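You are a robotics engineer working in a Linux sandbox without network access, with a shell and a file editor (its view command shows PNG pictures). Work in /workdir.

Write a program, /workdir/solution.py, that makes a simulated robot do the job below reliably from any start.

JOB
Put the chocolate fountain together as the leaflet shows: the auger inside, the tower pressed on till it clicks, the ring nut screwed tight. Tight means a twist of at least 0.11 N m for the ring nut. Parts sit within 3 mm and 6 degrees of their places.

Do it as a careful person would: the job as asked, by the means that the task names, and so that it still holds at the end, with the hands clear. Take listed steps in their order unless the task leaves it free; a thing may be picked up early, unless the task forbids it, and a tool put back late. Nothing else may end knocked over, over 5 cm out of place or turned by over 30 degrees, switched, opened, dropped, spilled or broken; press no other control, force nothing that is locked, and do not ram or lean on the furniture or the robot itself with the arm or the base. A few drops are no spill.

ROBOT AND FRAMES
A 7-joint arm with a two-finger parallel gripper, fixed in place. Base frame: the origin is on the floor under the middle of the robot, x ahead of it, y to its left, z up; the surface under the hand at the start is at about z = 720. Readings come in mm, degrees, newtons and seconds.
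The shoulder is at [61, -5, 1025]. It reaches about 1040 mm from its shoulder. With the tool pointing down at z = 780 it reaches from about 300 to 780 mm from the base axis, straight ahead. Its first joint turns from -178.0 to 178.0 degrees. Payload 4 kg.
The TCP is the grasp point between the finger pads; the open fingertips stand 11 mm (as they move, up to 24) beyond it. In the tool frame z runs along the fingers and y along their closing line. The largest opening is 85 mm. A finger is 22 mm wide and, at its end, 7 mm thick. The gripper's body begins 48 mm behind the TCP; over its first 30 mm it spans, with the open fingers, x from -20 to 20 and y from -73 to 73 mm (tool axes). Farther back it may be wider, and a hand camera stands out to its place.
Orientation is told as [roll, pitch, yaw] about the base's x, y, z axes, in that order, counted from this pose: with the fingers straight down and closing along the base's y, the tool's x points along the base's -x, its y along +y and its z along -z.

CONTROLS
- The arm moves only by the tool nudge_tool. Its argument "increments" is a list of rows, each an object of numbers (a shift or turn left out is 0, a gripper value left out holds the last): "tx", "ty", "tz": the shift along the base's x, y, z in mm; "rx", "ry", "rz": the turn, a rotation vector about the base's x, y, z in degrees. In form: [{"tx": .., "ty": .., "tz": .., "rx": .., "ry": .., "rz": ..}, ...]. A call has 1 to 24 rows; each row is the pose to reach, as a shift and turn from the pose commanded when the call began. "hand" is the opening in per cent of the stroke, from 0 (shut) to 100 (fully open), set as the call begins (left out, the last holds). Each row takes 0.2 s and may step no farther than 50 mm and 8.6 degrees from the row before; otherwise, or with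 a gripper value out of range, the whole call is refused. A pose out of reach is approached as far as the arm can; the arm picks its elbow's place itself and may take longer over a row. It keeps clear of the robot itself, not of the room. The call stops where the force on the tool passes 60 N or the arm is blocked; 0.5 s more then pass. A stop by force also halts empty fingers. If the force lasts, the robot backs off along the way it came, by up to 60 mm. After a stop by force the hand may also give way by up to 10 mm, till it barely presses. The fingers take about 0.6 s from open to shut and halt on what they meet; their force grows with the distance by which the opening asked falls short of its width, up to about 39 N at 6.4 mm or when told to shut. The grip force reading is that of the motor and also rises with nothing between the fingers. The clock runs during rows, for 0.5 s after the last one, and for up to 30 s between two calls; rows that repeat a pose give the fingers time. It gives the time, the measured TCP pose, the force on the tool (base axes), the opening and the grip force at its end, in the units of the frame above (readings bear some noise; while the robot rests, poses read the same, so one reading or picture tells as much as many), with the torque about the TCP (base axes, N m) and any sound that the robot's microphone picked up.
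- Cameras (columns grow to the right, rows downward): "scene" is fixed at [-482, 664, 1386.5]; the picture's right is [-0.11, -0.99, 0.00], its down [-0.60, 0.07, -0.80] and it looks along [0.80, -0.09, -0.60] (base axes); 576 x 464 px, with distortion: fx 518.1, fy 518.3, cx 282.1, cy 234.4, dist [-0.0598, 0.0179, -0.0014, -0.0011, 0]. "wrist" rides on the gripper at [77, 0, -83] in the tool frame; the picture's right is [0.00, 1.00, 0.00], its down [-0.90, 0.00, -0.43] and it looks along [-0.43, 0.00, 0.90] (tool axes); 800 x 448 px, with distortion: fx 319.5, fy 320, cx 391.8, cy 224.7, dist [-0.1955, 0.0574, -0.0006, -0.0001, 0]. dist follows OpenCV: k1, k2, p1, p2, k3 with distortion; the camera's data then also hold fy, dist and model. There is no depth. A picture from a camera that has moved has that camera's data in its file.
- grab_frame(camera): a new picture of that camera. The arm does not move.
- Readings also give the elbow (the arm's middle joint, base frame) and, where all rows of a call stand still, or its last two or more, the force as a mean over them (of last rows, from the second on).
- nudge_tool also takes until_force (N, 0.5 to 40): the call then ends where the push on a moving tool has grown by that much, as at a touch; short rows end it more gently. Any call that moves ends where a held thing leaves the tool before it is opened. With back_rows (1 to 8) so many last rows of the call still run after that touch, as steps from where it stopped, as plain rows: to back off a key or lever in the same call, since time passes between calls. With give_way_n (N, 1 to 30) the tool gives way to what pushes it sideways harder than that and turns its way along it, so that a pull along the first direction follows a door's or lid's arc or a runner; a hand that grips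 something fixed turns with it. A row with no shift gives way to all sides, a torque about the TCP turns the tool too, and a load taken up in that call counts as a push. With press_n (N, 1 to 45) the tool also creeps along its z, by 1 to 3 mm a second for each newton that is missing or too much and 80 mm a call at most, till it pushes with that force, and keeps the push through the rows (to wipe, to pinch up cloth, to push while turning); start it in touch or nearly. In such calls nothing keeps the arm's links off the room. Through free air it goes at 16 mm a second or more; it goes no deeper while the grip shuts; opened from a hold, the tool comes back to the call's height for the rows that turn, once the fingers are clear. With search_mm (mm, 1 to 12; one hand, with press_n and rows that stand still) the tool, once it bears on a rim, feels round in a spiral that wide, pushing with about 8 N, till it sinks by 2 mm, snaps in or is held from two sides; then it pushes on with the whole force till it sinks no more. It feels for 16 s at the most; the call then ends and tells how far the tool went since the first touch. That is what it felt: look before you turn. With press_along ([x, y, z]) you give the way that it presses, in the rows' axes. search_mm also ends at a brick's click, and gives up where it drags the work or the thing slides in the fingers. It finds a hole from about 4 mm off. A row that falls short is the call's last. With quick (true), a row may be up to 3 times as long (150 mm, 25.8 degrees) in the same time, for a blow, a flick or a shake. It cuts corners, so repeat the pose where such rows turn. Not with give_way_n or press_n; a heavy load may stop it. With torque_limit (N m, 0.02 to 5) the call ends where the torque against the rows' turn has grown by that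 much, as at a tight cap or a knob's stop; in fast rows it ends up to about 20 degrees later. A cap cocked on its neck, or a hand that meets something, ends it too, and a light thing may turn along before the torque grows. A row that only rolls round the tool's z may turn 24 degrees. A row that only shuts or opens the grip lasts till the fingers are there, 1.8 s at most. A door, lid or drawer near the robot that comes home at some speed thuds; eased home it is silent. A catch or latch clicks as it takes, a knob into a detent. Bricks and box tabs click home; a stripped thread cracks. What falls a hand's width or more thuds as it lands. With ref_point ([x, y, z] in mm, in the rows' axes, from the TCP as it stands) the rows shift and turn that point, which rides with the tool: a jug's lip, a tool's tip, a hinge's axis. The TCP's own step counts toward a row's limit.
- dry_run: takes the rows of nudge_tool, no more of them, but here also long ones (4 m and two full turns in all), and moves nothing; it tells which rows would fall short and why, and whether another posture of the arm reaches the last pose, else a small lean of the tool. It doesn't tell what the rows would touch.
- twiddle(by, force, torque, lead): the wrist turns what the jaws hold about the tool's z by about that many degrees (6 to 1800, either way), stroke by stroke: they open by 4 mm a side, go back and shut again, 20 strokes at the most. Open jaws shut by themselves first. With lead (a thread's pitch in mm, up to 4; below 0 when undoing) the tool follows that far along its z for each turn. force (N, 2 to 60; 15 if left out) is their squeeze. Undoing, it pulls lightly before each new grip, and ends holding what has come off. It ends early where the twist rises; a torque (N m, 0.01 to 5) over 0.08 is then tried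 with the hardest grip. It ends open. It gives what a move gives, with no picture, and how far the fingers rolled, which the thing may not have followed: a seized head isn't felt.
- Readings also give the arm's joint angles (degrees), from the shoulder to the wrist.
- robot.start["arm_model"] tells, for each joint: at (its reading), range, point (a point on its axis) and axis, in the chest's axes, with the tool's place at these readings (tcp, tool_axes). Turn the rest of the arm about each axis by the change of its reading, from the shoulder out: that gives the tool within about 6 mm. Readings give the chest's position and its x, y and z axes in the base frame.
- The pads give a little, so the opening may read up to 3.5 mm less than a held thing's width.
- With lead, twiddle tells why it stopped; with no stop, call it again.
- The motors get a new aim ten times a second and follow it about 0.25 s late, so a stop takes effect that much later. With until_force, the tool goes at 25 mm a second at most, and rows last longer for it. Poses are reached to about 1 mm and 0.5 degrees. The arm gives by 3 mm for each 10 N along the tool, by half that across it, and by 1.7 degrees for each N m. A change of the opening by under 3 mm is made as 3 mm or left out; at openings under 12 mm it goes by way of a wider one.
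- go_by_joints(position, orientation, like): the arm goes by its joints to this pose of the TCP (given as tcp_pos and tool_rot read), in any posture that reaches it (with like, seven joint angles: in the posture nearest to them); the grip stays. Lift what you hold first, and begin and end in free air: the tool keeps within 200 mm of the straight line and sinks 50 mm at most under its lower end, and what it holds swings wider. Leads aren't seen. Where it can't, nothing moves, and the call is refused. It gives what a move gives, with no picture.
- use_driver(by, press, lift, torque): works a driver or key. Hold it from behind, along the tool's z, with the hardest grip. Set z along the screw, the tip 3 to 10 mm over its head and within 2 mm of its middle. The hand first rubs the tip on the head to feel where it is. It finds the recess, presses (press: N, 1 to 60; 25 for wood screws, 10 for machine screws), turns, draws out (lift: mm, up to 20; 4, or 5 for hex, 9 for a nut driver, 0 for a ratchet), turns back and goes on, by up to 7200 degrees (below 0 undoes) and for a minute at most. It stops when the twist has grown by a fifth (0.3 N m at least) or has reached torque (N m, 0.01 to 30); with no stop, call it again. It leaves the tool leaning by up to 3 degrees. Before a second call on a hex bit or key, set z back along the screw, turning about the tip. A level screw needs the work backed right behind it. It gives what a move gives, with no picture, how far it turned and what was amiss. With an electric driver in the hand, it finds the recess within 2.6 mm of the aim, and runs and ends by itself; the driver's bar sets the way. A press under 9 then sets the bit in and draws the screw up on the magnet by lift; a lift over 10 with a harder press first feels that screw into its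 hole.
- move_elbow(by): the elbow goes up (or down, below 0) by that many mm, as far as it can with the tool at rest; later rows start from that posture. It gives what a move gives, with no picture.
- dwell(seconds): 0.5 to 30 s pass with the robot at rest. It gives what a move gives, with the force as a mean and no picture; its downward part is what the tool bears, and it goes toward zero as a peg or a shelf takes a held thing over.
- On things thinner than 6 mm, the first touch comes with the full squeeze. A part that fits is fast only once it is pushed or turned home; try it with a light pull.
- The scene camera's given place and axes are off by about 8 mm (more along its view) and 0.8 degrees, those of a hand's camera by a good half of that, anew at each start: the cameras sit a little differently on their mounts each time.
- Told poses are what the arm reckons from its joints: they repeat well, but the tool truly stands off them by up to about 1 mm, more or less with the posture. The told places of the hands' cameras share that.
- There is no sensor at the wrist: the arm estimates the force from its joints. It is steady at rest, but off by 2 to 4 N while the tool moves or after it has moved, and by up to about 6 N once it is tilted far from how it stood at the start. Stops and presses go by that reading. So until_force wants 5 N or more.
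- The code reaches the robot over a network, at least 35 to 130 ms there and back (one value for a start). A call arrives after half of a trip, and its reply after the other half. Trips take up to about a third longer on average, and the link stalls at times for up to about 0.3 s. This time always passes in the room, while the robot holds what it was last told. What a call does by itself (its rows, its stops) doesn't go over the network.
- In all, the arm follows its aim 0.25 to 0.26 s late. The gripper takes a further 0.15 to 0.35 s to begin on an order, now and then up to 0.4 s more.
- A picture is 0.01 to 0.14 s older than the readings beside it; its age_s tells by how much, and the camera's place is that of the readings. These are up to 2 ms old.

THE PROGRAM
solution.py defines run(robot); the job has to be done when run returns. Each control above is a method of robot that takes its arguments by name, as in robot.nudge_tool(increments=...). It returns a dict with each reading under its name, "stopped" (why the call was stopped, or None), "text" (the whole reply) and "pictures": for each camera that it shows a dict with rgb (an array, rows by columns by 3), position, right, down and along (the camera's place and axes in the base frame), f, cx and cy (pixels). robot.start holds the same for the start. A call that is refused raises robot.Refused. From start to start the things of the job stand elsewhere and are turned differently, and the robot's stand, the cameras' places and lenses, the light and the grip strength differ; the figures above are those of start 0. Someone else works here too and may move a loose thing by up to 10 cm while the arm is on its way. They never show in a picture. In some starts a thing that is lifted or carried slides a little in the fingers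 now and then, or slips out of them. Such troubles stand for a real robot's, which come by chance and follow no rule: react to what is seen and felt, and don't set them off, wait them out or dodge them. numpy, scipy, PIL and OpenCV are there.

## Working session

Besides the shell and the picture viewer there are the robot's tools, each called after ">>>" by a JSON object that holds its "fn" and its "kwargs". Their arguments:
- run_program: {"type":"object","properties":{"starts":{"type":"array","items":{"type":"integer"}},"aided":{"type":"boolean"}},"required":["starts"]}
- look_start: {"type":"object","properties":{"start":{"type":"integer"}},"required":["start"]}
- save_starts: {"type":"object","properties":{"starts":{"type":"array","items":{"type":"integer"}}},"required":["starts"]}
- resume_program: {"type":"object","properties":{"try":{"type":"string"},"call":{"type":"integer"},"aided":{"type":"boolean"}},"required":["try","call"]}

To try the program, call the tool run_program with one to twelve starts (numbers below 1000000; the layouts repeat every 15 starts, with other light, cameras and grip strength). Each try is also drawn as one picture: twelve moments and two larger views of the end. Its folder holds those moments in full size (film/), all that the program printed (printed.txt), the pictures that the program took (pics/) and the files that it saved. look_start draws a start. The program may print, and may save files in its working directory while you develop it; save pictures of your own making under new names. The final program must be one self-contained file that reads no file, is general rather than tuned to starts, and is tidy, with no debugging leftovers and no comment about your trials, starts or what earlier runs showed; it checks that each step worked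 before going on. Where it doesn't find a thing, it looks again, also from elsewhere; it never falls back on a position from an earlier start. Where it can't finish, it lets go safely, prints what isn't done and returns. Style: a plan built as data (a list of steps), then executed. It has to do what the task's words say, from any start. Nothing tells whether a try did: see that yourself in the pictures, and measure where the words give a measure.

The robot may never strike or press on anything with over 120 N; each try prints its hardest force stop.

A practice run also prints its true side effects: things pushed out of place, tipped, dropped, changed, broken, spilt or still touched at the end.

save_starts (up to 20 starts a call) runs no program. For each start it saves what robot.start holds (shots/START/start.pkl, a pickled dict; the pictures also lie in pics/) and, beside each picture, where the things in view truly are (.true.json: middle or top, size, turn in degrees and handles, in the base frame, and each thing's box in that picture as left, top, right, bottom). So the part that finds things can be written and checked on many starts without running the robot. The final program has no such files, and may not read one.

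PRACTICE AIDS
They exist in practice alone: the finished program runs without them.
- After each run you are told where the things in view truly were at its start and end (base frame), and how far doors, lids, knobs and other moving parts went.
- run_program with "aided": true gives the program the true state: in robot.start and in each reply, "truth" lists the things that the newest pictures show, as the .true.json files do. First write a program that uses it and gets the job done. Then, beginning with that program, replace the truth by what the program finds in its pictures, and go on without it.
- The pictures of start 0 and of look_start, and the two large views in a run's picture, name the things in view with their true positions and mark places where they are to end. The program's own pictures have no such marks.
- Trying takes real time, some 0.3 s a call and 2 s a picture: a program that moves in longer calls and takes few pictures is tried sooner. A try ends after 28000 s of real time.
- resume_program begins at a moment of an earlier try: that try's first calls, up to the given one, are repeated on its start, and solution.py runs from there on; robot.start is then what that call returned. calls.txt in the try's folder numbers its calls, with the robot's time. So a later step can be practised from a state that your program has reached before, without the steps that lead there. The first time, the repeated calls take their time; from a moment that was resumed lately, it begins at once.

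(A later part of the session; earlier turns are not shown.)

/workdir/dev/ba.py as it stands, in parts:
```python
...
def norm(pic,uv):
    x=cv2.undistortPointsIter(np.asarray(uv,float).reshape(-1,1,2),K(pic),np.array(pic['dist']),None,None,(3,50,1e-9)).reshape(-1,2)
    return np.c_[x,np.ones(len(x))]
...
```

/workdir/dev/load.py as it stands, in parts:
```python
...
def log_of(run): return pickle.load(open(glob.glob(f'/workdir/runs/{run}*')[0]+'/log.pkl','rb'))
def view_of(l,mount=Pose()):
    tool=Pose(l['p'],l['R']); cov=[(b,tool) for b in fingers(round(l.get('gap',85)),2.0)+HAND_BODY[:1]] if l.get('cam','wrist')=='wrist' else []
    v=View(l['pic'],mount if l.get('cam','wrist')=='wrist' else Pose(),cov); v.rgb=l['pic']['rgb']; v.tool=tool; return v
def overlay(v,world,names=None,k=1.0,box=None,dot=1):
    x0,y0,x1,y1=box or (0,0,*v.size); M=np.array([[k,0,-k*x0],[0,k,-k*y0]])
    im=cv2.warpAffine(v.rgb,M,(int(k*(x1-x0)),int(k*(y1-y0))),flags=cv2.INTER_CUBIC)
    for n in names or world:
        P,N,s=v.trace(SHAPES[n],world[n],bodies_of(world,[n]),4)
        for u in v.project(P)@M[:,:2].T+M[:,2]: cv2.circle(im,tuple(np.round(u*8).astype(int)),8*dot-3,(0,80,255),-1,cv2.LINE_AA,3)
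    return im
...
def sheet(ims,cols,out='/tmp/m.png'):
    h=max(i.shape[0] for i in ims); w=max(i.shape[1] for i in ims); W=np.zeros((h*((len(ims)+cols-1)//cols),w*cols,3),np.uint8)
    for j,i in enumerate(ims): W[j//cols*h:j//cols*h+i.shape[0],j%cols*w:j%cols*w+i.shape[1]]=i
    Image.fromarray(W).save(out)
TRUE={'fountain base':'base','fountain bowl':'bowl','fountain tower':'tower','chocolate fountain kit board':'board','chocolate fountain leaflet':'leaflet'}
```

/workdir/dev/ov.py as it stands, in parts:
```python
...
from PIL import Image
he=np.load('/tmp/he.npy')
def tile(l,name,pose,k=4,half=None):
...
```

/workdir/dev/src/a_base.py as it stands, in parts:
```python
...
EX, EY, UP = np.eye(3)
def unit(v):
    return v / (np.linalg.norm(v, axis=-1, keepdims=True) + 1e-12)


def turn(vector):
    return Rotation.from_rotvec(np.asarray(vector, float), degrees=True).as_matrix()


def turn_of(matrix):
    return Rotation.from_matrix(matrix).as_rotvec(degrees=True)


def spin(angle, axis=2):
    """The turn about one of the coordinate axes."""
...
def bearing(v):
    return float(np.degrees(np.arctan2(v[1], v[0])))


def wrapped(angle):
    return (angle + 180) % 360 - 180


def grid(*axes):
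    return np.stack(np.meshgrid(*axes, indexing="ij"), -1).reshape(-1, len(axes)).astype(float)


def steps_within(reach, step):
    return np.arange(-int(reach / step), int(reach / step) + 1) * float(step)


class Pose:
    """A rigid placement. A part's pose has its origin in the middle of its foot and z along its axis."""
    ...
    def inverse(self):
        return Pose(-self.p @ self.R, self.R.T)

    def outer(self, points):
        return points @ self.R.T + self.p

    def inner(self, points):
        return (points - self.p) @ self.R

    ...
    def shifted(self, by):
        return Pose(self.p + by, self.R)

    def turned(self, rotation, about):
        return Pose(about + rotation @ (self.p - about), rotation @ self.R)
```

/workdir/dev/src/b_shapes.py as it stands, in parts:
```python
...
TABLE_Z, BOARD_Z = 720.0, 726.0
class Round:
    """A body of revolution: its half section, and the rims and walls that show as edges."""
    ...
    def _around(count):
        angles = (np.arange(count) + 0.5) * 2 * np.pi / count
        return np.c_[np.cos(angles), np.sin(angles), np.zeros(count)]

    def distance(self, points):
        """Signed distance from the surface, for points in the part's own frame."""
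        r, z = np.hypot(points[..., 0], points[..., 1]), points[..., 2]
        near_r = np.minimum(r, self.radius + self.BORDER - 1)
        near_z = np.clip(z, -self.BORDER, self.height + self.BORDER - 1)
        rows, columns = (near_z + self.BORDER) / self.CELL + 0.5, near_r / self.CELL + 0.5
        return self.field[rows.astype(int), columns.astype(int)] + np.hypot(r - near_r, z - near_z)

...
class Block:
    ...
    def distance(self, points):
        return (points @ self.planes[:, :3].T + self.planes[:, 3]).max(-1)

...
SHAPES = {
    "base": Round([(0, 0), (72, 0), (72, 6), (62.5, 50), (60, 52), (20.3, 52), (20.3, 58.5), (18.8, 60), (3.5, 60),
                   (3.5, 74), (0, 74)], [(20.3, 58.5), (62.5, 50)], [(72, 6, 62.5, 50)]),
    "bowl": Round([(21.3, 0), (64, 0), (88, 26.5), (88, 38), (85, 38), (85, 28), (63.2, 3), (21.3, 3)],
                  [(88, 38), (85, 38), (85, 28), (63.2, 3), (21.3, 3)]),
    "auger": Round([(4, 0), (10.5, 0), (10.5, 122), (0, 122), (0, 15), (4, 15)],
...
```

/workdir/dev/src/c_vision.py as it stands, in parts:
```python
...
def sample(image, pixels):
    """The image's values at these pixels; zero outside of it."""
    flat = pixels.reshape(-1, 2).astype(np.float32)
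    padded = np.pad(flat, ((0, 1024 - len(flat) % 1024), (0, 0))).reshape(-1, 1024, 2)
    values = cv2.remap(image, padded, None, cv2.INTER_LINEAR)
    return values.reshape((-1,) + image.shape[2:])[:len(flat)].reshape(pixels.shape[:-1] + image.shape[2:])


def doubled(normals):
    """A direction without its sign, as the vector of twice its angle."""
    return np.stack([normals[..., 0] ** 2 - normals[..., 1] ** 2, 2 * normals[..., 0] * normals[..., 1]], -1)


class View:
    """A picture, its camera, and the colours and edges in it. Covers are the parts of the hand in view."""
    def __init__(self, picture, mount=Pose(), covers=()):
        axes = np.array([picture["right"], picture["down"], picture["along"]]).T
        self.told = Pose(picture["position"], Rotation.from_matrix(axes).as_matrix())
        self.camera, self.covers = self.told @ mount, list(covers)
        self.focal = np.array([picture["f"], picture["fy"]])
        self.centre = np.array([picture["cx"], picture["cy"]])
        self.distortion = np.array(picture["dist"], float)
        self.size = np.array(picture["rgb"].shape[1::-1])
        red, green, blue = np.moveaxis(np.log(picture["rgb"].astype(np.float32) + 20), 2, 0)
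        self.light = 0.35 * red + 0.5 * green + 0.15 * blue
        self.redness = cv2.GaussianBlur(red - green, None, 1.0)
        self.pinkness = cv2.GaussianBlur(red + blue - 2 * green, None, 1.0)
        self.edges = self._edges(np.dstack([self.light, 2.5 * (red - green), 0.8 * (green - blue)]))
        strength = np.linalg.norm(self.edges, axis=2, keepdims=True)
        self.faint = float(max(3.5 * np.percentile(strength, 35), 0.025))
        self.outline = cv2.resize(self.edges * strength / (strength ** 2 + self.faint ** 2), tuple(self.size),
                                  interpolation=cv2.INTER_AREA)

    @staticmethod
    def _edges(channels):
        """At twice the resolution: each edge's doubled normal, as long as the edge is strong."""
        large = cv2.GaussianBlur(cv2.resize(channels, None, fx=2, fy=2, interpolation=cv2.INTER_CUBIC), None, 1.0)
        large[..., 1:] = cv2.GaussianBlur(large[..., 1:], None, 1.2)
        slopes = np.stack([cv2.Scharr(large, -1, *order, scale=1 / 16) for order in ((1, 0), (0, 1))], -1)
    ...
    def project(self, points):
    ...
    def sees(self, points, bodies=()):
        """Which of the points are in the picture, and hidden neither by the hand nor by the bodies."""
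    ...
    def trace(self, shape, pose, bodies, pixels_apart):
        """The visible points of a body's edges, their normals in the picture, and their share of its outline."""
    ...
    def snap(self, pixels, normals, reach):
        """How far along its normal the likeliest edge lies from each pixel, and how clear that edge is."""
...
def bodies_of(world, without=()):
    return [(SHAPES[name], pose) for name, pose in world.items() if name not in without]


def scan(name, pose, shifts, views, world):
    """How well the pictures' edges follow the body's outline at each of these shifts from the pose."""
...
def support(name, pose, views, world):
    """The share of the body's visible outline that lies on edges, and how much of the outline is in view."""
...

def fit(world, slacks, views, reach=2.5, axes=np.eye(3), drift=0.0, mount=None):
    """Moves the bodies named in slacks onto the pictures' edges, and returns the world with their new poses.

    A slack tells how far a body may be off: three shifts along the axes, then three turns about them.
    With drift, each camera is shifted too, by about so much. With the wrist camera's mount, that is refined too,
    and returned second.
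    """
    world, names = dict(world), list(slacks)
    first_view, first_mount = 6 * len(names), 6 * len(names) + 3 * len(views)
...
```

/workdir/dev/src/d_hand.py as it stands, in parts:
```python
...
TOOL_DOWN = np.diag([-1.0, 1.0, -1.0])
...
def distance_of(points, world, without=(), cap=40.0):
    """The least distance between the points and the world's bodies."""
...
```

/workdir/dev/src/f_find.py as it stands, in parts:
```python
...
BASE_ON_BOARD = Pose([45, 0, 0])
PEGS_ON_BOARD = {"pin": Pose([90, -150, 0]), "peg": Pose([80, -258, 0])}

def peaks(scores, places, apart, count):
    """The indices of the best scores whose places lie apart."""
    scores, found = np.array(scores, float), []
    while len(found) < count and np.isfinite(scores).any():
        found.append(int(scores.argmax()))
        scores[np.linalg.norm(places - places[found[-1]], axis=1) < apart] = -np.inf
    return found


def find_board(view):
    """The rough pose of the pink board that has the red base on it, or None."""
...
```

>>> {"fn": "run_program", "kwargs": {"starts": [23,24,25,26,27,28,29], "aided": true}}

```text
start 23: the program ran to its end; ended at 50 s after 25 calls; force stops 0; side effects: none; picture: runs/013_start23/film.png
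truly, at the start (base frame, mm): crown middle [372.0, 481.0, 729.0], turned -162.0 degrees; fountain bowl middle [616.0, 360.0, 745.0], turned -174.0 degrees; auger middle [620.0, 20.0, 787.0], turned -90.0 degrees; large tier middle [463.0, -101.0, 739.0], turned -177.0 degrees; medium tier middle [445.0, 290.0, 739.0], turned -90.0 degrees; small tier middle [402.0, 127.0, 739.0], turned 48.0 degrees; fountain tower middle [596.0, -62.0, 747.0], turned -56.0 degrees; ring nut middle [691.0, 12.0, 735.0], turned 159.0 degrees
truly, at the end (base frame, mm): crown middle [372.0, 481.0, 729.0], turned -162.0 degrees; fountain bowl middle [616.0, 360.0, 745.0], turned -174.0 degrees; large tier middle [463.0, -101.0, 739.0], turned -177.0 degrees; medium tier middle [445.0, 290.0, 739.0], turned -90.0 degrees; small tier middle [402.0, 127.0, 739.0], turned 48.0 degrees; fountain tower middle [596.0, -62.0, 747.0], turned -56.0 degrees; fountain base middle [575.0, 170.0, 763.0], turned -90.0 degrees; chocolate fountain kit board middle [530.0, 170.0, 730.0], turned -90.0 degrees; chocolate fountain leaflet middle [881.0, 215.0, 853.0], turned -91.0 degrees

start 24: the program ran to its end; ended at 48 s after 24 calls; force stops 0; side effects: none; picture: runs/013_start24/film.png
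truly, at the start (base frame, mm): crown middle [86.0, 605.0, 731.0], turned 155.0 degrees; fountain bowl middle [248.0, 636.0, 745.0], turned -45.0 degrees; auger middle [530.0, 417.0, 787.0], turned -45.0 degrees; large tier middle [475.0, 204.0, 739.0], turned 12.0 degrees; medium tier middle [216.0, 484.0, 739.0], turned -45.0 degrees; small tier middle [371.0, 322.0, 739.0], turned -45.0 degrees; fountain tower middle [630.0, 376.0, 748.0], turned -54.0 degrees; ring nut middle [239.0, 375.0, 737.0], turned -68.0 degrees; chocolate fountain kit board middle [361.0, 460.0, 730.0], turned -45.0 degrees; fountain base middle [393.0, 491.0, 763.0], turned -45.0 degrees
truly, at the end (base frame, mm): crown middle [86.0, 605.0, 731.0], turned 155.0 degrees; fountain bowl middle [248.0, 636.0, 745.0], turned -45.0 degrees; auger middle [530.0, 417.0, 787.0], turned -45.0 degrees; large tier middle [475.0, 204.0, 739.0], turned 12.0 degrees; medium tier middle [216.0, 484.0, 739.0], turned -45.0 degrees; small tier middle [371.0, 322.0, 739.0], turned -45.0 degrees; fountain tower middle [630.0, 376.0, 748.0], turned -54.0 degrees; ring nut middle [239.0, 375.0, 737.0], turned -68.0 degrees; fountain base middle [393.0, 491.0, 763.0], turned -45.0 degrees; chocolate fountain kit board middle [361.0, 460.0, 730.0], turned -45.0 degrees; chocolate fountain leaflet middle [507.0, 770.0, 853.0], turned -50.0 degrees

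start 25: the program ran to its end; ended at 54 s after 25 calls; force stops 0; side effects: none; picture: runs/013_start25/film.png
truly, at the start (base frame, mm): crown middle [453.0, 503.0, 731.0], turned -62.0 degrees; fountain bowl middle [625.0, 425.0, 745.0], turned -90.0 degrees; auger middle [670.0, 70.0, 787.0], turned -90.0 degrees; large tier middle [479.0, -91.0, 738.0], turned -137.0 degrees; medium tier middle [495.0, 340.0, 739.0], turned -90.0 degrees; small tier middle [444.0, 150.0, 739.0], turned 121.0 degrees; fountain tower middle [676.0, 16.0, 748.0], turned 8.0 degrees; ring nut middle [744.0, 197.0, 734.0], turned -96.0 degrees
truly, at the end (base frame, mm): crown middle [453.0, 503.0, 731.0], turned -62.0 degrees; fountain bowl middle [625.0, 425.0, 745.0], turned -90.0 degrees; auger middle [670.0, 70.0, 787.0], turned -90.0 degrees; large tier middle [479.0, -91.0, 738.0], turned -137.0 degrees; medium tier middle [495.0, 340.0, 739.0], turned -90.0 degrees; small tier middle [444.0, 150.0, 739.0], turned 121.0 degrees; fountain tower middle [676.0, 16.0, 748.0], turned 8.0 degrees; ring nut middle [744.0, 197.0, 734.0], turned -96.0 degrees; fountain base middle [625.0, 220.0, 763.0], turned -90.0 degrees; chocolate fountain kit board middle [580.0, 220.0, 730.0], turned -90.0 degrees; chocolate fountain leaflet middle [938.0, 254.0, 853.0], turned -80.0 degrees

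start 26: the program ran to its end; ended at 47 s after 24 calls; force stops 0; side effects: none; picture: runs/013_start26/film.png
truly, at the start (base frame, mm): crown middle [11.0, 728.0, 725.0], turned 15.0 degrees; fountain bowl middle [212.0, 672.0, 745.0], turned -45.0 degrees; auger middle [495.0, 452.0, 787.0], turned -45.0 degrees; large tier middle [444.0, 249.0, 739.0], turned 63.0 degrees; medium tier middle [180.0, 520.0, 739.0], turned -45.0 degrees; small tier middle [336.0, 357.0, 739.0], turned -45.0 degrees; fountain tower middle [546.0, 481.0, 748.0], turned 75.0 degrees; ring nut middle [492.0, 555.0, 735.0], turned 172.0 degrees; chocolate fountain kit board middle [325.0, 495.0, 730.0], turned -45.0 degrees; fountain base middle [357.0, 527.0, 763.0], turned -45.0 degrees
truly, at the end (base frame, mm): crown middle [11.0, 728.0, 725.0], turned 15.0 degrees; fountain bowl middle [212.0, 672.0, 745.0], turned -45.0 degrees; auger middle [495.0, 452.0, 787.0], turned -45.0 degrees; large tier middle [444.0, 249.0, 739.0], turned 63.0 degrees; medium tier middle [180.0, 520.0, 739.0], turned -45.0 degrees; small tier middle [336.0, 357.0, 739.0], turned -45.0 degrees; fountain tower middle [546.0, 481.0, 748.0], turned 75.0 degrees; ring nut middle [492.0, 555.0, 735.0], turned 172.0 degrees; fountain base middle [357.0, 527.0, 763.0], turned -45.0 degrees; chocolate fountain kit board middle [325.0, 495.0, 730.0], turned -45.0 degrees; chocolate fountain leaflet middle [498.0, 787.0, 853.0], turned -43.0 degrees

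start 27: the program ran to its end; ended at 51 s after 25 calls; force stops 0; side effects: none; picture: runs/013_start27/film.png
truly, at the start (base frame, mm): crown middle [467.0, 548.0, 731.0], turned -25.0 degrees; fountain bowl middle [675.0, 485.0, 745.0], turned -4.0 degrees; auger middle [670.0, 120.0, 787.0], turned -90.0 degrees; large tier middle [561.0, -46.0, 739.0], turned -151.0 degrees; medium tier middle [495.0, 390.0, 739.0], turned -90.0 degrees; small tier middle [471.0, 195.0, 739.0], turned -67.0 degrees; fountain tower middle [733.0, -28.0, 747.0], turned 49.0 degrees; ring nut middle [742.0, 250.0, 735.0], turned 119.0 degrees
truly, at the end (base frame, mm): crown middle [467.0, 548.0, 731.0], turned -25.0 degrees; fountain bowl middle [675.0, 485.0, 745.0], turned -4.0 degrees; auger middle [670.0, 120.0, 787.0], turned -90.0 degrees; large tier middle [561.0, -46.0, 739.0], turned -151.0 degrees; medium tier middle [495.0, 390.0, 739.0], turned -90.0 degrees; small tier middle [471.0, 195.0, 739.0], turned -67.0 degrees; fountain tower middle [733.0, -28.0, 747.0], turned 49.0 degrees; ring nut middle [742.0, 250.0, 735.0], turned 119.0 degrees; fountain base middle [625.0, 270.0, 763.0], turned -90.0 degrees; chocolate fountain kit board middle [580.0, 270.0, 730.0], turned -90.0 degrees; chocolate fountain leaflet middle [932.0, 328.0, 853.0], turned -91.0 degrees

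start 28: the program ran to its end; ended at 51 s after 25 calls; force stops 0; side effects: none; picture: runs/013_start28/film.png
truly, at the start (base frame, mm): crown middle [99.0, 591.0, 731.0], turned 114.0 degrees; fountain bowl middle [283.0, 672.0, 745.0], turned -45.0 degrees; auger middle [566.0, 452.0, 787.0], turned -45.0 degrees; large tier middle [494.0, 255.0, 739.0], turned -134.0 degrees; medium tier middle [251.0, 520.0, 739.0], turned -45.0 degrees; small tier middle [337.0, 376.0, 739.0], turned -38.0 degrees; fountain tower middle [606.0, 334.0, 748.0], turned 98.0 degrees; ring nut middle [673.0, 391.0, 737.0], turned 168.0 degrees; fountain base middle [428.0, 527.0, 763.0], turned -45.0 degrees; chocolate fountain kit board middle [396.0, 495.0, 730.0], turned -45.0 degrees
truly, at the end (base frame, mm): crown middle [99.0, 591.0, 731.0], turned 114.0 degrees; fountain bowl middle [283.0, 672.0, 745.0], turned -45.0 degrees; auger middle [566.0, 452.0, 787.0], turned -45.0 degrees; large tier middle [494.0, 255.0, 739.0], turned -134.0 degrees; medium tier middle [251.0, 520.0, 739.0], turned -45.0 degrees; small tier middle [337.0, 376.0, 739.0], turned -38.0 degrees; fountain tower middle [606.0, 334.0, 748.0], turned 98.0 degrees; ring nut middle [673.0, 391.0, 737.0], turned 168.0 degrees; fountain base middle [428.0, 527.0, 763.0], turned -45.0 degrees; chocolate fountain kit board middle [396.0, 495.0, 730.0], turned -45.0 degrees; chocolate fountain leaflet middle [673.0, 668.0, 853.0], turned -57.0 degrees

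start 29: the program ran to its end; ended at 52 s after 25 calls; force stops 0; side effects: none; picture: runs/013_start29/film.png
truly, at the start (base frame, mm): crown middle [392.0, 543.0, 730.0], turned 112.0 degrees; fountain bowl middle [610.0, 418.0, 745.0], turned 8.0 degrees; auger middle [620.0, 70.0, 787.0], turned -90.0 degrees; large tier middle [435.0, -93.0, 738.0], turned 119.0 degrees; medium tier middle [445.0, 340.0, 739.0], turned -90.0 degrees; small tier middle [378.0, 217.0, 739.0], turned -14.0 degrees; fountain tower middle [753.0, -33.0, 742.0], turned 103.0 degrees; ring nut middle [696.0, 102.0, 734.0], turned -111.0 degrees
truly, at the end (base frame, mm): crown middle [392.0, 543.0, 730.0], turned 112.0 degrees; fountain bowl middle [610.0, 418.0, 745.0], turned 8.0 degrees; auger middle [620.0, 70.0, 787.0], turned -90.0 degrees; large tier middle [435.0, -93.0, 738.0], turned 119.0 degrees; medium tier middle [445.0, 340.0, 739.0], turned -90.0 degrees; small tier middle [378.0, 217.0, 739.0], turned -14.0 degrees; fountain tower middle [753.0, -33.0, 742.0], turned 103.0 degrees; ring nut middle [696.0, 102.0, 734.0], turned -111.0 degrees; fountain base middle [575.0, 220.0, 763.0], turned -90.0 degrees; chocolate fountain kit board middle [530.0, 220.0, 730.0], turned -90.0 degrees; chocolate fountain leaflet middle [879.0, 159.0, 853.0], turned -80.0 degrees
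```

```bash
cd /workdir; python3 - <<'E'
p='dev/src/c_vision.py'; s=open(p).read()
s=s.replace('''        self.camera, self.covers = self.told @ mount, list(covers)
''','''        self.covers = list(covers)
        self.place(mount, np.zeros(3))
''')
s=s.replace('''        self.light = 0.35 * red + 0.5 * green + 0.15 * blue
        self.redness = cv2.GaussianBlur(red - green, None, 1.0)
''','''        light = 0.35 * red + 0.5 * green + 0.15 * blue
''').replace('np.dstack([self.light,','np.dstack([light,')
s=s.replace('''                                  interpolation=cv2.INTER_AREA)
''','''                                  interpolation=cv2.INTER_AREA)
        self.clutter = cv2.GaussianBlur(np.linalg.norm(self.outline, axis=2), None, 7)

    def place(self, mount, drift):
        """Corrects the camera's told pose by how it sits on its mount, and by the arm's error at this posture."""
        self.mount, self.drift, self.camera = mount, drift, (self.told @ mount).shifted(drift)
''')
i=s.index('def fit(')
s=s[:i]+'''def fit(world, slacks, views, reach=2.5, axes=np.eye(3), drift=0.0, remount=False):
    """Moves the bodies named in slacks onto the pictures' edges, and returns the world with their new poses.

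    A slack tells how far a body may be off: three shifts along the axes, then three turns about them.
    With drift, each camera may be off by about so much too; with remount, so may their common mount.
    """
    world, names = dict(world), list(slacks)
    first_view, first_mount = 6 * len(names), 6 * len(names) + 3 * len(views)
    slack = np.r_[np.ravel([slacks[name] for name in names]), [drift] * 3 * len(views),
                  remount * np.repeat([5, 0.7], 3)] + 1e-4
    moved = np.r_[np.zeros(first_view), np.ravel([view.drift for view in views]) * (drift > 0), np.zeros(6)]
    for width in np.geomspace(reach, 0.8, 5):
        rows, misses, weights = [np.zeros((0, len(slack)))], [[]], [[]]
        for (i, name), (k, view) in product(enumerate(names), enumerate(views)):
            pose, camera = world[name], view.camera
            points, normals, share = view.trace(SHAPES[name], pose, bodies_of(world, [name]), 3)
            if share < 0.05:
                continue
            pixels = view.project(points)
            offsets, clarity = view.snap(pixels, normals, width)
            slope = np.einsum("dpc,pc->pd", view.project(points + 0.1 * np.eye(3)[:, None]) - pixels, normals) / 0.1
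            row = np.zeros((len(points), len(slack)))
            row[:, 6 * i:6 * i + 3] = slope @ axes
            row[:, 6 * i + 3:6 * i + 6] = np.radians(np.cross(points - pose.outer(SHAPES[name].middle), slope)) @ axes
            row[:, first_view + 3 * k:first_view + 3 * k + 3] = -slope
            row[:, first_mount:] = -np.c_[slope @ camera.R, np.radians(np.cross(points - camera.p, slope)) @ camera.R]
            rows.append(row)
            misses.append(offsets)
            weights.append(clarity)
        rows, misses, weights = np.vstack(rows), np.concatenate(misses), np.concatenate(weights)
        step = np.zeros(len(slack))
        for scale in np.array([1, 0.7, 0.5, 0.5]) * width:
            weighted = rows.T * (weights / (1 + ((rows @ step - misses) / scale) ** 2) ** 2)
            step = np.linalg.solve(weighted @ rows + np.diag(slack ** -2), weighted @ misses - moved * slack ** -2)
        moved += step
        for name, change in zip(names, step[:first_view].reshape(-1, 6)):
            middle = world[name].outer(SHAPES[name].middle)
            world[name] = world[name].turned(turn(axes @ change[3:]), middle).shifted(axes @ change[:3])
        for view, change in zip(views, step[first_view:first_mount].reshape(-1, 3)):
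            view.place(view.mount @ Pose(step[-6:-3], turn(step[-3:])), view.drift + change)
    return world
'''
open(p,'w').write(s)
p='dev/src/f_find.py'; s=open(p).read()
s=s.replace('''

def peaks''','''FLAT, LOOSE, FIXED = (20, 20, 0, 0, 0, 5), (6, 6, 3, 8, 8, 8), (0,) * 6
FOUND = 0.5


def peaks''',1)
s+='''

def square(reach, step):
    return grid(steps_within(reach, step), steps_within(reach, step), [0])


def best_of(name, poses, shifts, views, world):
    """The best match among all of these poses at all of these shifts."""
    scores = np.array([scan(name, pose, shifts, views, world) for pose in poses])
    which, shift = np.unravel_index(scores.argmax(), scores.shape)
    return poses[which].shifted(shifts[shift])


def find_fixtures(board, views):
    """The base, the board with its pegs and the leaflet, from the board's rough pose; or None."""
    base = board @ BASE_ON_BOARD
    views = [view for view in views if view.trace(SHAPES["base"], base, [], 5)[2] > 0.4]
    for view in views:
        view.place(view.mount, base.p - best_of("base", [base], square(60, 1.5), [view], {}).p)
    world = fit({"base": base}, {"base": FLAT}, views, drift=20)
    world = fit(world, {"base": FLAT}, views, drift=0.3, remount=True)
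    if support("base", world["base"], views, world)[0] < FOUND:
        return None
    boards = [Pose(world["base"].p, spin(angle) @ board.R) @ BASE_ON_BOARD.inverse() for angle in steps_within(9, 0.4)]
    world["board"] = best_of("board", boards, square(2, 1), views, world)
    world = fit(world, {"base": FLAT, "board": FLAT}, views, drift=0.3, remount=True)
    return {**world, **{name: world["board"] @ place for name, place in PEGS_ON_BOARD.items()}}


def find_leaflet(views, world):
    behind = world["board"] @ Pose([250, 0, TABLE_Z - BOARD_Z])
    guess = best_of("leaflet", [behind @ Pose(R=spin(angle)) for angle in steps_within(24, 1.5)],
                    grid(steps_within(80, 3), steps_within(130, 4), [0]) @ behind.R.T, views[:2], world)
    return fit({**world, "leaflet": guess}, {"leaflet": FLAT}, views, reach=4)["leaflet"]


def rests(name):
    """The ways in which a part can rest on a level surface, with its middle over the origin, the usual ones first."""
    shape = SHAPES[name]

    def resting(axes):
        lowest = (shape.section @ [-np.hypot(*axes[2, :2]), axes[2, 2]]).min()
        return Pose(-lowest * UP - axes @ shape.middle * [1, 1, 0], axes)

    standing, inverted = [resting(np.eye(3))], [resting(spin(180, 0))]
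    if name == "tower":
        return [[resting(spin(heading) @ spin(94, 1)) for heading in range(0, 360, 5)], standing + inverted]
    if name in ("auger", "ring nut"):
        step = 6 if name == "auger" else 15
        return [standing, [resting(spin(heading) @ spin(90, 1)) for heading in range(0, 360, step)]]
    return [standing, inverted]


def ground_under(point, world):
    return BOARD_Z if SHAPES["board"].distance(world["board"].inner(point) * [1, 1, 0]) < 0.1 else TABLE_Z


def cluttered_tiles(views, world):
    """Squares of the table round the board in which the pictures show something that isn't known yet.

    Each comes with the two views that show it best.
    """
    spots, tiles = square(25, 12.5), []
    for tile in world["board"].outer(grid(np.arange(-210, 340, 60), steps_within(480, 60), [0])):
        points = tile + spots + 10 * UP
        seen = np.array([view.sees(points, bodies_of(world)) for view in views])
        clutter = np.array([sample(view.clutter, view.project(points)) for view in views])
        if (np.where(seen, clutter, 9).min(0) * seen.any(0)).max() > 0.27:
            worth = [share / np.linalg.norm(view.camera.p - tile) for share, view in zip(seen.mean(1) ** 2, views)]
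            tiles.append(([*tile[:2], ground_under(tile, world)], [views[k] for k in np.argsort(worth)[-2:]]))
    return tiles


def refined(name, guess, views, world):
    """The guess fitted to the pictures, and how sure it is that the part is there."""
    pose = fit({**world, name: guess}, {name: LOOSE}, views, reach=3.5)[name]
    share, in_view = support(name, pose, views, world)
    overlap = -distance_of(pose.outer(SHAPES[name].skin), world, [name, "pin", "peg"])
    return pose, share * min(in_view / 0.5, 1) * (overlap < 5)


def find_part(name, views, world):
    """The part's pose anywhere on the table, or None."""
    tiles, shifts = cluttered_tiles(views, world), square(30, 2.5)
    best, best_share = None, FOUND
    for group in rests(name):
        guesses, scores = [], []
        for (tile, near_views), rest in product(tiles, group):
            matches = scan(name, rest.shifted(tile), shifts, near_views, world)
            guesses.append(rest.shifted(tile + shifts[matches.argmax()]))
            scores.append(matches.max())
        for index in peaks(scores, np.array([guess.p for guess in guesses]), 15, 5):
            pose, share = refined(name, guesses[index], views, world)
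            print("   ", name, round(scores[index], 2), round(share, 2), pose.outer(SHAPES[name].middle), round(pose.tilt)) if DEBUG else 0
            if share > best_share:
                best, best_share = pose, share
        if best_share > FOUND + 0.1:
            break
    return best
'''
open(p,'w').write(s)
E
cat >> dev/load.py <<'E'
DEBUG=False
def rec_of(run): return pickle.load(open(sorted(glob.glob(f'/workdir/runs/*{run}'))[-1]+'/rec.pkl','rb'))
def shots_of(rec):
    out=[]; truth={}
    for i,(n,kw,r) in enumerate(rec):
        if isinstance(r,str): continue
        if 'tcp_pos' in r: last=r
        for t in r.get('truth') or []: truth[TRUE.get(t['name'],t['name'])]=t
        if n=='grab_frame':
            R=Rotation.from_euler('xyz',last['tool_rot'],degrees=True).as_matrix()@TOOL_DOWN
            out.append(dict(i=i,cam=kw['camera'],pic=r['pictures'][kw['camera']],p=np.array(last['tcp_pos']),R=R,gap=last['finger_gap'],truth=dict(truth)))
    return out
E
cat > dev/t_find.py <<'E'
exec(open('/workdir/dev/load.py').read())
DEBUG='-v' in sys.argv
for run in [a for a in sys.argv[1:] if a[0]!='-']:
    rec=rec_of(run); S=shots_of(rec)[:7]; T=S[-1]['truth']; t0=time.time()
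    board=find_board(View(rec[0][2]['pictures']['scene'])); V=[view_of(s) for s in S]
    w=find_fixtures(board,V)
    if w is None: print(run,'no base'); continue
    m=[v for v in V if np.abs(v.mount.p).sum()>0][0].mount
    for v in V:
        if v.mount is not m and np.abs(v.mount.p).sum()==0: v.place(m,np.zeros(3))
    w['leaflet']=find_leaflet(V,w); t1=time.time()
    for n in ('bowl','large tier','medium tier','small tier','crown','ring nut','auger','tower'):
        p=find_part(n,V,w)
        if p: w[n]=p
    t2=time.time()
    w=fit(w,{n:(FLAT if n in('base','board') else LOOSE) for n in w if n not in('pin','peg','leaflet')},V,reach=1.5,drift=0.3,remount=True); m2=V[0].mount
    print(run,'t',round(t1-t0),round(t2-t1),'tiles',len(cluttered_tiles(V,w)),'mount',m.p,turn_of(m.R),m2.p,turn_of(m2.R),'drift',np.abs([v.drift for v in V]).max().round(2))
    o=[]
    for n in ('base','leaflet','bowl','large tier','medium tier','small tier','crown','ring nut','auger','tower'):
        if n not in w: o.append(f'{n} MISSING'); continue
        c=w[n].outer(np.array([96.5,0,133]) if n=='leaflet' else SHAPES[n].middle); e=c-T[n]['centre']
        o.append(f"{n[:3]} {support(n,w[n],V,w)[0]:.2f} {e[0]:.1f},{e[1]:.1f},{e[2]:.1f} "+(f"{wrapped(bearing(w[n].R[:,0])-90-T[n]['yaw']):.0f}" if n=='leaflet' else f"{w[n].tilt-T[n]['tilt']:.0f}"))
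    print('   ',' | '.join(o),flush=True)
    pickle.dump(({k:(v.p,v.R) for k,v in w.items()},(m2.p,m2.R),[v.drift for v in V]),open(f'/tmp/w_{run}.pkl','wb'))
    if '-i' in sys.argv: sheet([overlay(v,w) for v in V[:4]],2)
E
python3 dev/t_find.py start15 -v -i
```

```text
    bowl 0.66 0.79 [177.87 778.14 745.54] 0
    bowl 0.21 0.0 [329.97 640.15 744.  ] 2
    bowl 0.16 0.19 [424.15 389.8  747.55] 3
    bowl 0.16 0.0 [429.17 797.76 739.71] 1
    bowl 0.15 0.12 [219.37 770.27 745.18] 0
    large tier 0.69 0.82 [422.17 392.73 740.41] 0
    large tier 0.33 0.33 [145.91 627.79 739.01] 5
    large tier 0.28 0.0 [327.16 639.84 739.5 ] 0
    large tier 0.23 0.2 [ 24.53 693.34 740.79] 3
    large tier 0.21 0.0 [326.22 611.01 738.86] 2
    medium tier 0.66 0.76 [146.16 626.01 740.01] 0
    medium tier 0.37 0.48 [420.55 392.08 741.55] 4
    medium tier 0.31 0.0 [329.66 652.34 739.5 ] 0
    medium tier 0.23 0.0 [494.68 708.76 734.94] 9
    medium tier 0.22 0.0 [336.09 611.45 739.58] 2
    small tier 0.56 0.57 [144.54 626.97 740.28] 3
    small tier 0.33 0.48 [422.35 391.03 739.65] 8
    small tier 0.25 0.0 [347.69 607.89 739.33] 1
    small tier 0.24 0.24 [  98.75 1101.02  733.15] 2
    small tier 0.23 0.26 [ 10.28 690.9  736.56] 4
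    small tier 0.45 0.0 [495.02 710.88 732.07] 172
    small tier 0.42 0.0 [385.88 816.15 731.44] 173
    small tier 0.35 0.0 [338.87 659.37 739.44] 180
    small tier 0.32 0.0 [348.57 611.01 737.96] 173
    small tier 0.31 0.28 [  3.2  685.75 738.24] 173
    crown 0.68 0.66 [  3.37 691.1  731.49] 0
    crown 0.39 0.26 [424.19 389.49 733.75] 5
    crown 0.34 0.0 [360.15 608.66 731.06] 0
    crown 0.33 0.0 [298.17 669.42 731.21] 1
    crown 0.3 0.39 [258.16 449.39 732.35] 8
    ring nut 0.54 0.73 [331.83 327.39 735.32] 9
    ring nut 0.47 0.39 [420.92 387.83 737.75] 12
    ring nut 0.46 0.43 [149.28 627.83 738.57] 14
    ring nut 0.36 0.0 [273.78 647.48 736.53] 3
    ring nut 0.35 0.24 [177.21 778.32 737.38] 6
    auger 0.59 0.65 [460.76 558.94 787.93] 0
    auger 0.35 0.0 [343.95 576.13 786.  ] 1
    auger 0.33 0.23 [584.34 424.99 780.45] 1
    auger 0.31 0.21 [556.78 433.85 787.01] 1
    auger 0.31 0.23 [154.18 707.06 787.84] 4
    tower 0.29 0.58 [545.3  439.11 748.73] 94
    tower 0.25 0.26 [378.57 227.71 738.74] 96
    tower 0.24 0.24 [364.41 241.59 738.8 ] 96
    tower 0.22 0.24 [-58.42 663.31 735.35] 91
    tower 0.22 0.2 [354.53 251.61 738.39] 93
    tower 0.27 0.0 [366.57 608.88 798.17] 1
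    tower 0.25 0.27 [ 103.03 1099.14  792.96] 2
    tower 0.23 0.0 [332.96 675.31 799.24] 178
    tower 0.23 0.0 [357.55 600.54 798.56] 180
    tower 0.2 0.27 [  37.55 1058.26  793.09] 7
start15 t 3 110 tiles 104 mount [ 2.46  1.73 -4.81] [ 0.42 -0.14 -0.29] [ 2.46  1.46 -4.87] [ 0.38 -0.13 -0.29] drift 0.26
    bas 0.82 1.0,0.2,0.0 0 | lea 0.55 2.5,3.2,0.0 0 | bow 0.80 0.9,0.2,0.5 0 | lar 0.82 1.2,0.7,1.4 0 | med 0.76 1.2,-0.0,1.1 0 | sma 0.56 -120.5,171.9,1.4 3 | cro 0.66 1.4,0.1,0.5 0 | rin 0.74 0.7,-0.7,1.1 -2 | aug 0.65 0.8,-0.1,0.9 0 | tow 0.58 1.3,0.2,0.8 0
```

```bash
cd /workdir; cat > /tmp/a.py <<'E'
exec(open('/workdir/dev/load.py').read())
run='start15'; S=shots_of(rec_of(run)); W,m,D=pickle.load(open(f'/tmp/w_{run}.pkl','rb')); w={k:Pose(*v) for k,v in W.items()}
V=[view_of(s,Pose(*m)) for s in S]; ims=[]
for v in V[:6]:
    ims.append(overlay(v,w))
v=V[0]; F=v.outline; c=cv2.GaussianBlur(np.linalg.norm(F,axis=2),None,7); d=c-np.linalg.norm(cv2.GaussianBlur(F,None,7),axis=2)
ims+= [cv2.applyColorMap(np.clip(x*400,0,255).astype(np.uint8),cv2.COLORMAP_JET)[...,::-1] for x in (c,d)]
sheet([cv2.resize(i,None,fx=.8,fy=.8,interpolation=cv2.INTER_AREA) for i in ims],3)
E
python3 /tmp/a.py
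```

```text
(no output)
```

View /tmp/m.png

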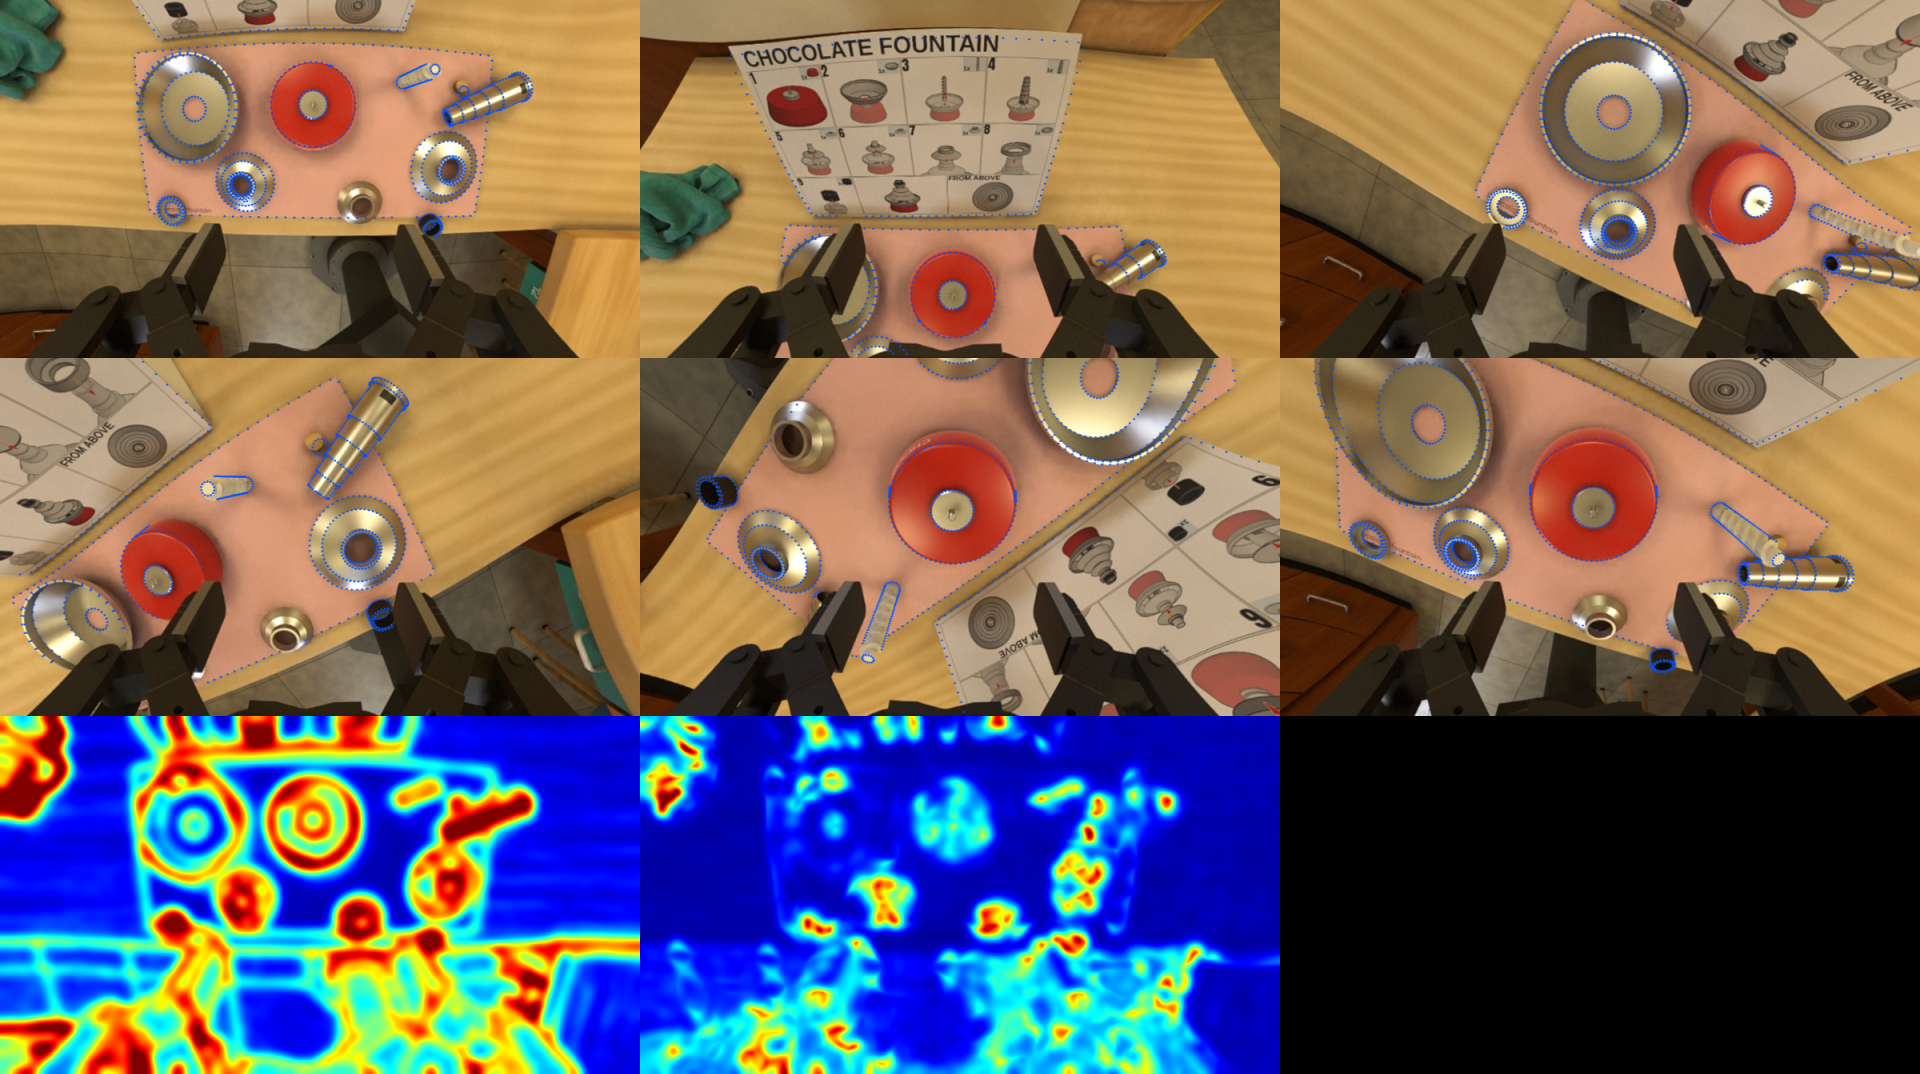

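```bash
cd /workdir; cat > dev/t_rz.py <<'E'
exec(open('/workdir/dev/load.py').read())
L=log_of('004'); he=np.load('/tmp/he.npy'); V=[view_of(l,Pose(he[:3],turn(he[3:]))) for l in L]
w={'base':Pose([625,220,726]),'bowl':Pose([625,425,726]),'large tier':Pose([468,-52,726]),'medium tier':Pose([495,340,726]),'small tier':Pose([451,143,726]),'crown':Pose([440,479,726]),'auger':Pose([670,70,726])}
w['ring nut']=best_of('ring nut',[Pose([738,179,724],spin(13,1))],square(5,1),V[33:37],w)
sl={n:FLAT for n in w}; sl['ring nut']=LOOSE
w=fit(w,{n:s for n,s in sl.items() if n!='small tier'},V,drift=0.3,remount=True); w=fit(w,sl,V,reach=1.5)
print(V[0].mount.p,turn_of(V[0].mount.R),{n:(p.p,round(support(n,p,V,w)[0],2)) for n,p in w.items()})
ims=[]
for n in ('base','bowl','large tier','medium tier','small tier','crown','ring nut'):
    sh=SHAPES[n]; k=5 if sh.radius>60 else 7 if sh.radius>30 else 14
    rs=np.arange(10,sh.radius+6,1/k); zs=np.arange(sh.height+5,-5,-1/k)[:int(380)]; acc=np.zeros((len(zs),len(rs))); cnt=0
    A=Round._around(48)
    for v in V:
        if np.linalg.norm(v.camera.p-w[n].p)>330 or v.trace(sh,w[n],bodies_of(w,[n]),4)[2]<0.9: continue
        P=w[n].outer(rs[None,:,None,None]*A+zs[:,None,None,None]*UP); uv=v.project(P); t=unit(v.project(P+0.1*np.cross(UP,A)@w[n].R.T)-uv)
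        e=-(sample(v.edges,2*uv+0.5)*doubled(t)).sum(-1); acc+=np.sqrt(np.maximum(e,0)).mean(-1); cnt+=1
    im=cv2.applyColorMap((255*(acc/acc.max())**2).astype(np.uint8),cv2.COLORMAP_INFERNO)[...,::-1].copy()
    f=lambda r,z:(int(round((r-10)*k)),int(round((sh.height+5-z)*k)))
    for r,z in sh.rims: cv2.circle(im,f(r,z),4,(0,255,255),1)
    for r in range(10,95,10): cv2.putText(im,str(r),(f(r,0)[0],10),0,0.35,(255,255,255))
    for z in range(0,80,10): cv2.putText(im,str(z),(0,f(0,z)[1]),0,0.35,(255,255,255))
    from scipy.ndimage import maximum_filter
    pk=np.argwhere((acc==maximum_filter(acc,k+1))&(acc>0.5*acc.max())); pk=sorted(pk,key=lambda p:-acc[tuple(p)])[:7]
    print(n,cnt,[(round(float(rs[j]),1),round(float(zs[i]),1),round(float(acc[i,j]/acc.max()),2)) for i,j in pk]); ims.append(im)
sheet(ims,4)
E
time python3 dev/t_rz.py
```

```text
[ 0.91 -1.1  -5.17] [ 0.42 -0.19  0.13] {'base': (array([624.94, 220.6 , 726.  ]), np.float64(0.69)), 'bowl': (array([624.95, 425.73, 726.  ]), np.float64(0.76)), 'large tier': (array([467.67, -51.45, 726.  ]), np.float64(0.79)), 'medium tier': (array([494.83, 340.74, 726.  ]), np.float64(0.8)), 'small tier': (array([450.74, 143.75, 726.  ]), np.float64(0.72)), 'crown': (array([439.74, 479.86, 726.  ]), np.float64(0.75)), 'auger': (array([669.89,  70.64, 726.  ]), np.float64(0.58)), 'ring nut': (array([735.76, 179.71, 724.43]), np.float64(0.79))}
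base 9 [(20.6, 58.6, 1.0), (62.4, 50.0, 0.77), (19.2, 60.4, 0.72), (59.8, 52.8, 0.64)]
bowl 6 [(84.6, 38.0, 1.0), (20.8, 3.0, 0.91), (88.0, 38.0, 0.84), (63.2, 2.8, 0.82), (84.6, 28.4, 0.76), (88.2, 29.0, 0.6), (89.8, 24.2, 0.58)]
large tier 6 [(21.6, 27.2, 1.0), (25.6, 27.0, 0.64), (66.0, 1.8, 0.63), (22.0, 12.6, 0.62), (49.4, 11.2, 0.6)]
medium tier 8 [(19.7, 27.1, 1.0), (23.6, 27.1, 0.65), (20.3, 12.3, 0.65), (53.0, 2.1, 0.63), (39.7, 11.1, 0.6), (24.3, 18.4, 0.51)]
small tier 8 [(17.6, 27.3, 1.0), (21.6, 27.1, 0.7), (18.1, 12.6, 0.6), (41.1, 2.0, 0.58)]
crown 7 [(15.9, 3.1, 1.0), (28.6, 10.1, 0.82), (25.4, 10.2, 0.66), (26.4, 2.0, 0.55), (29.6, 2.6, 0.53), (27.4, -1.8, 0.52), (27.3, -2.5, 0.52)]
ring nut 8 [(19.9, 21.9, 1.0), (15.9, 22.0, 0.86), (17.8, 24.9, 0.71), (19.7, -0.1, 0.6)]
real	1m7.318s
user	0m56.912s
sys	0m11.070s
```

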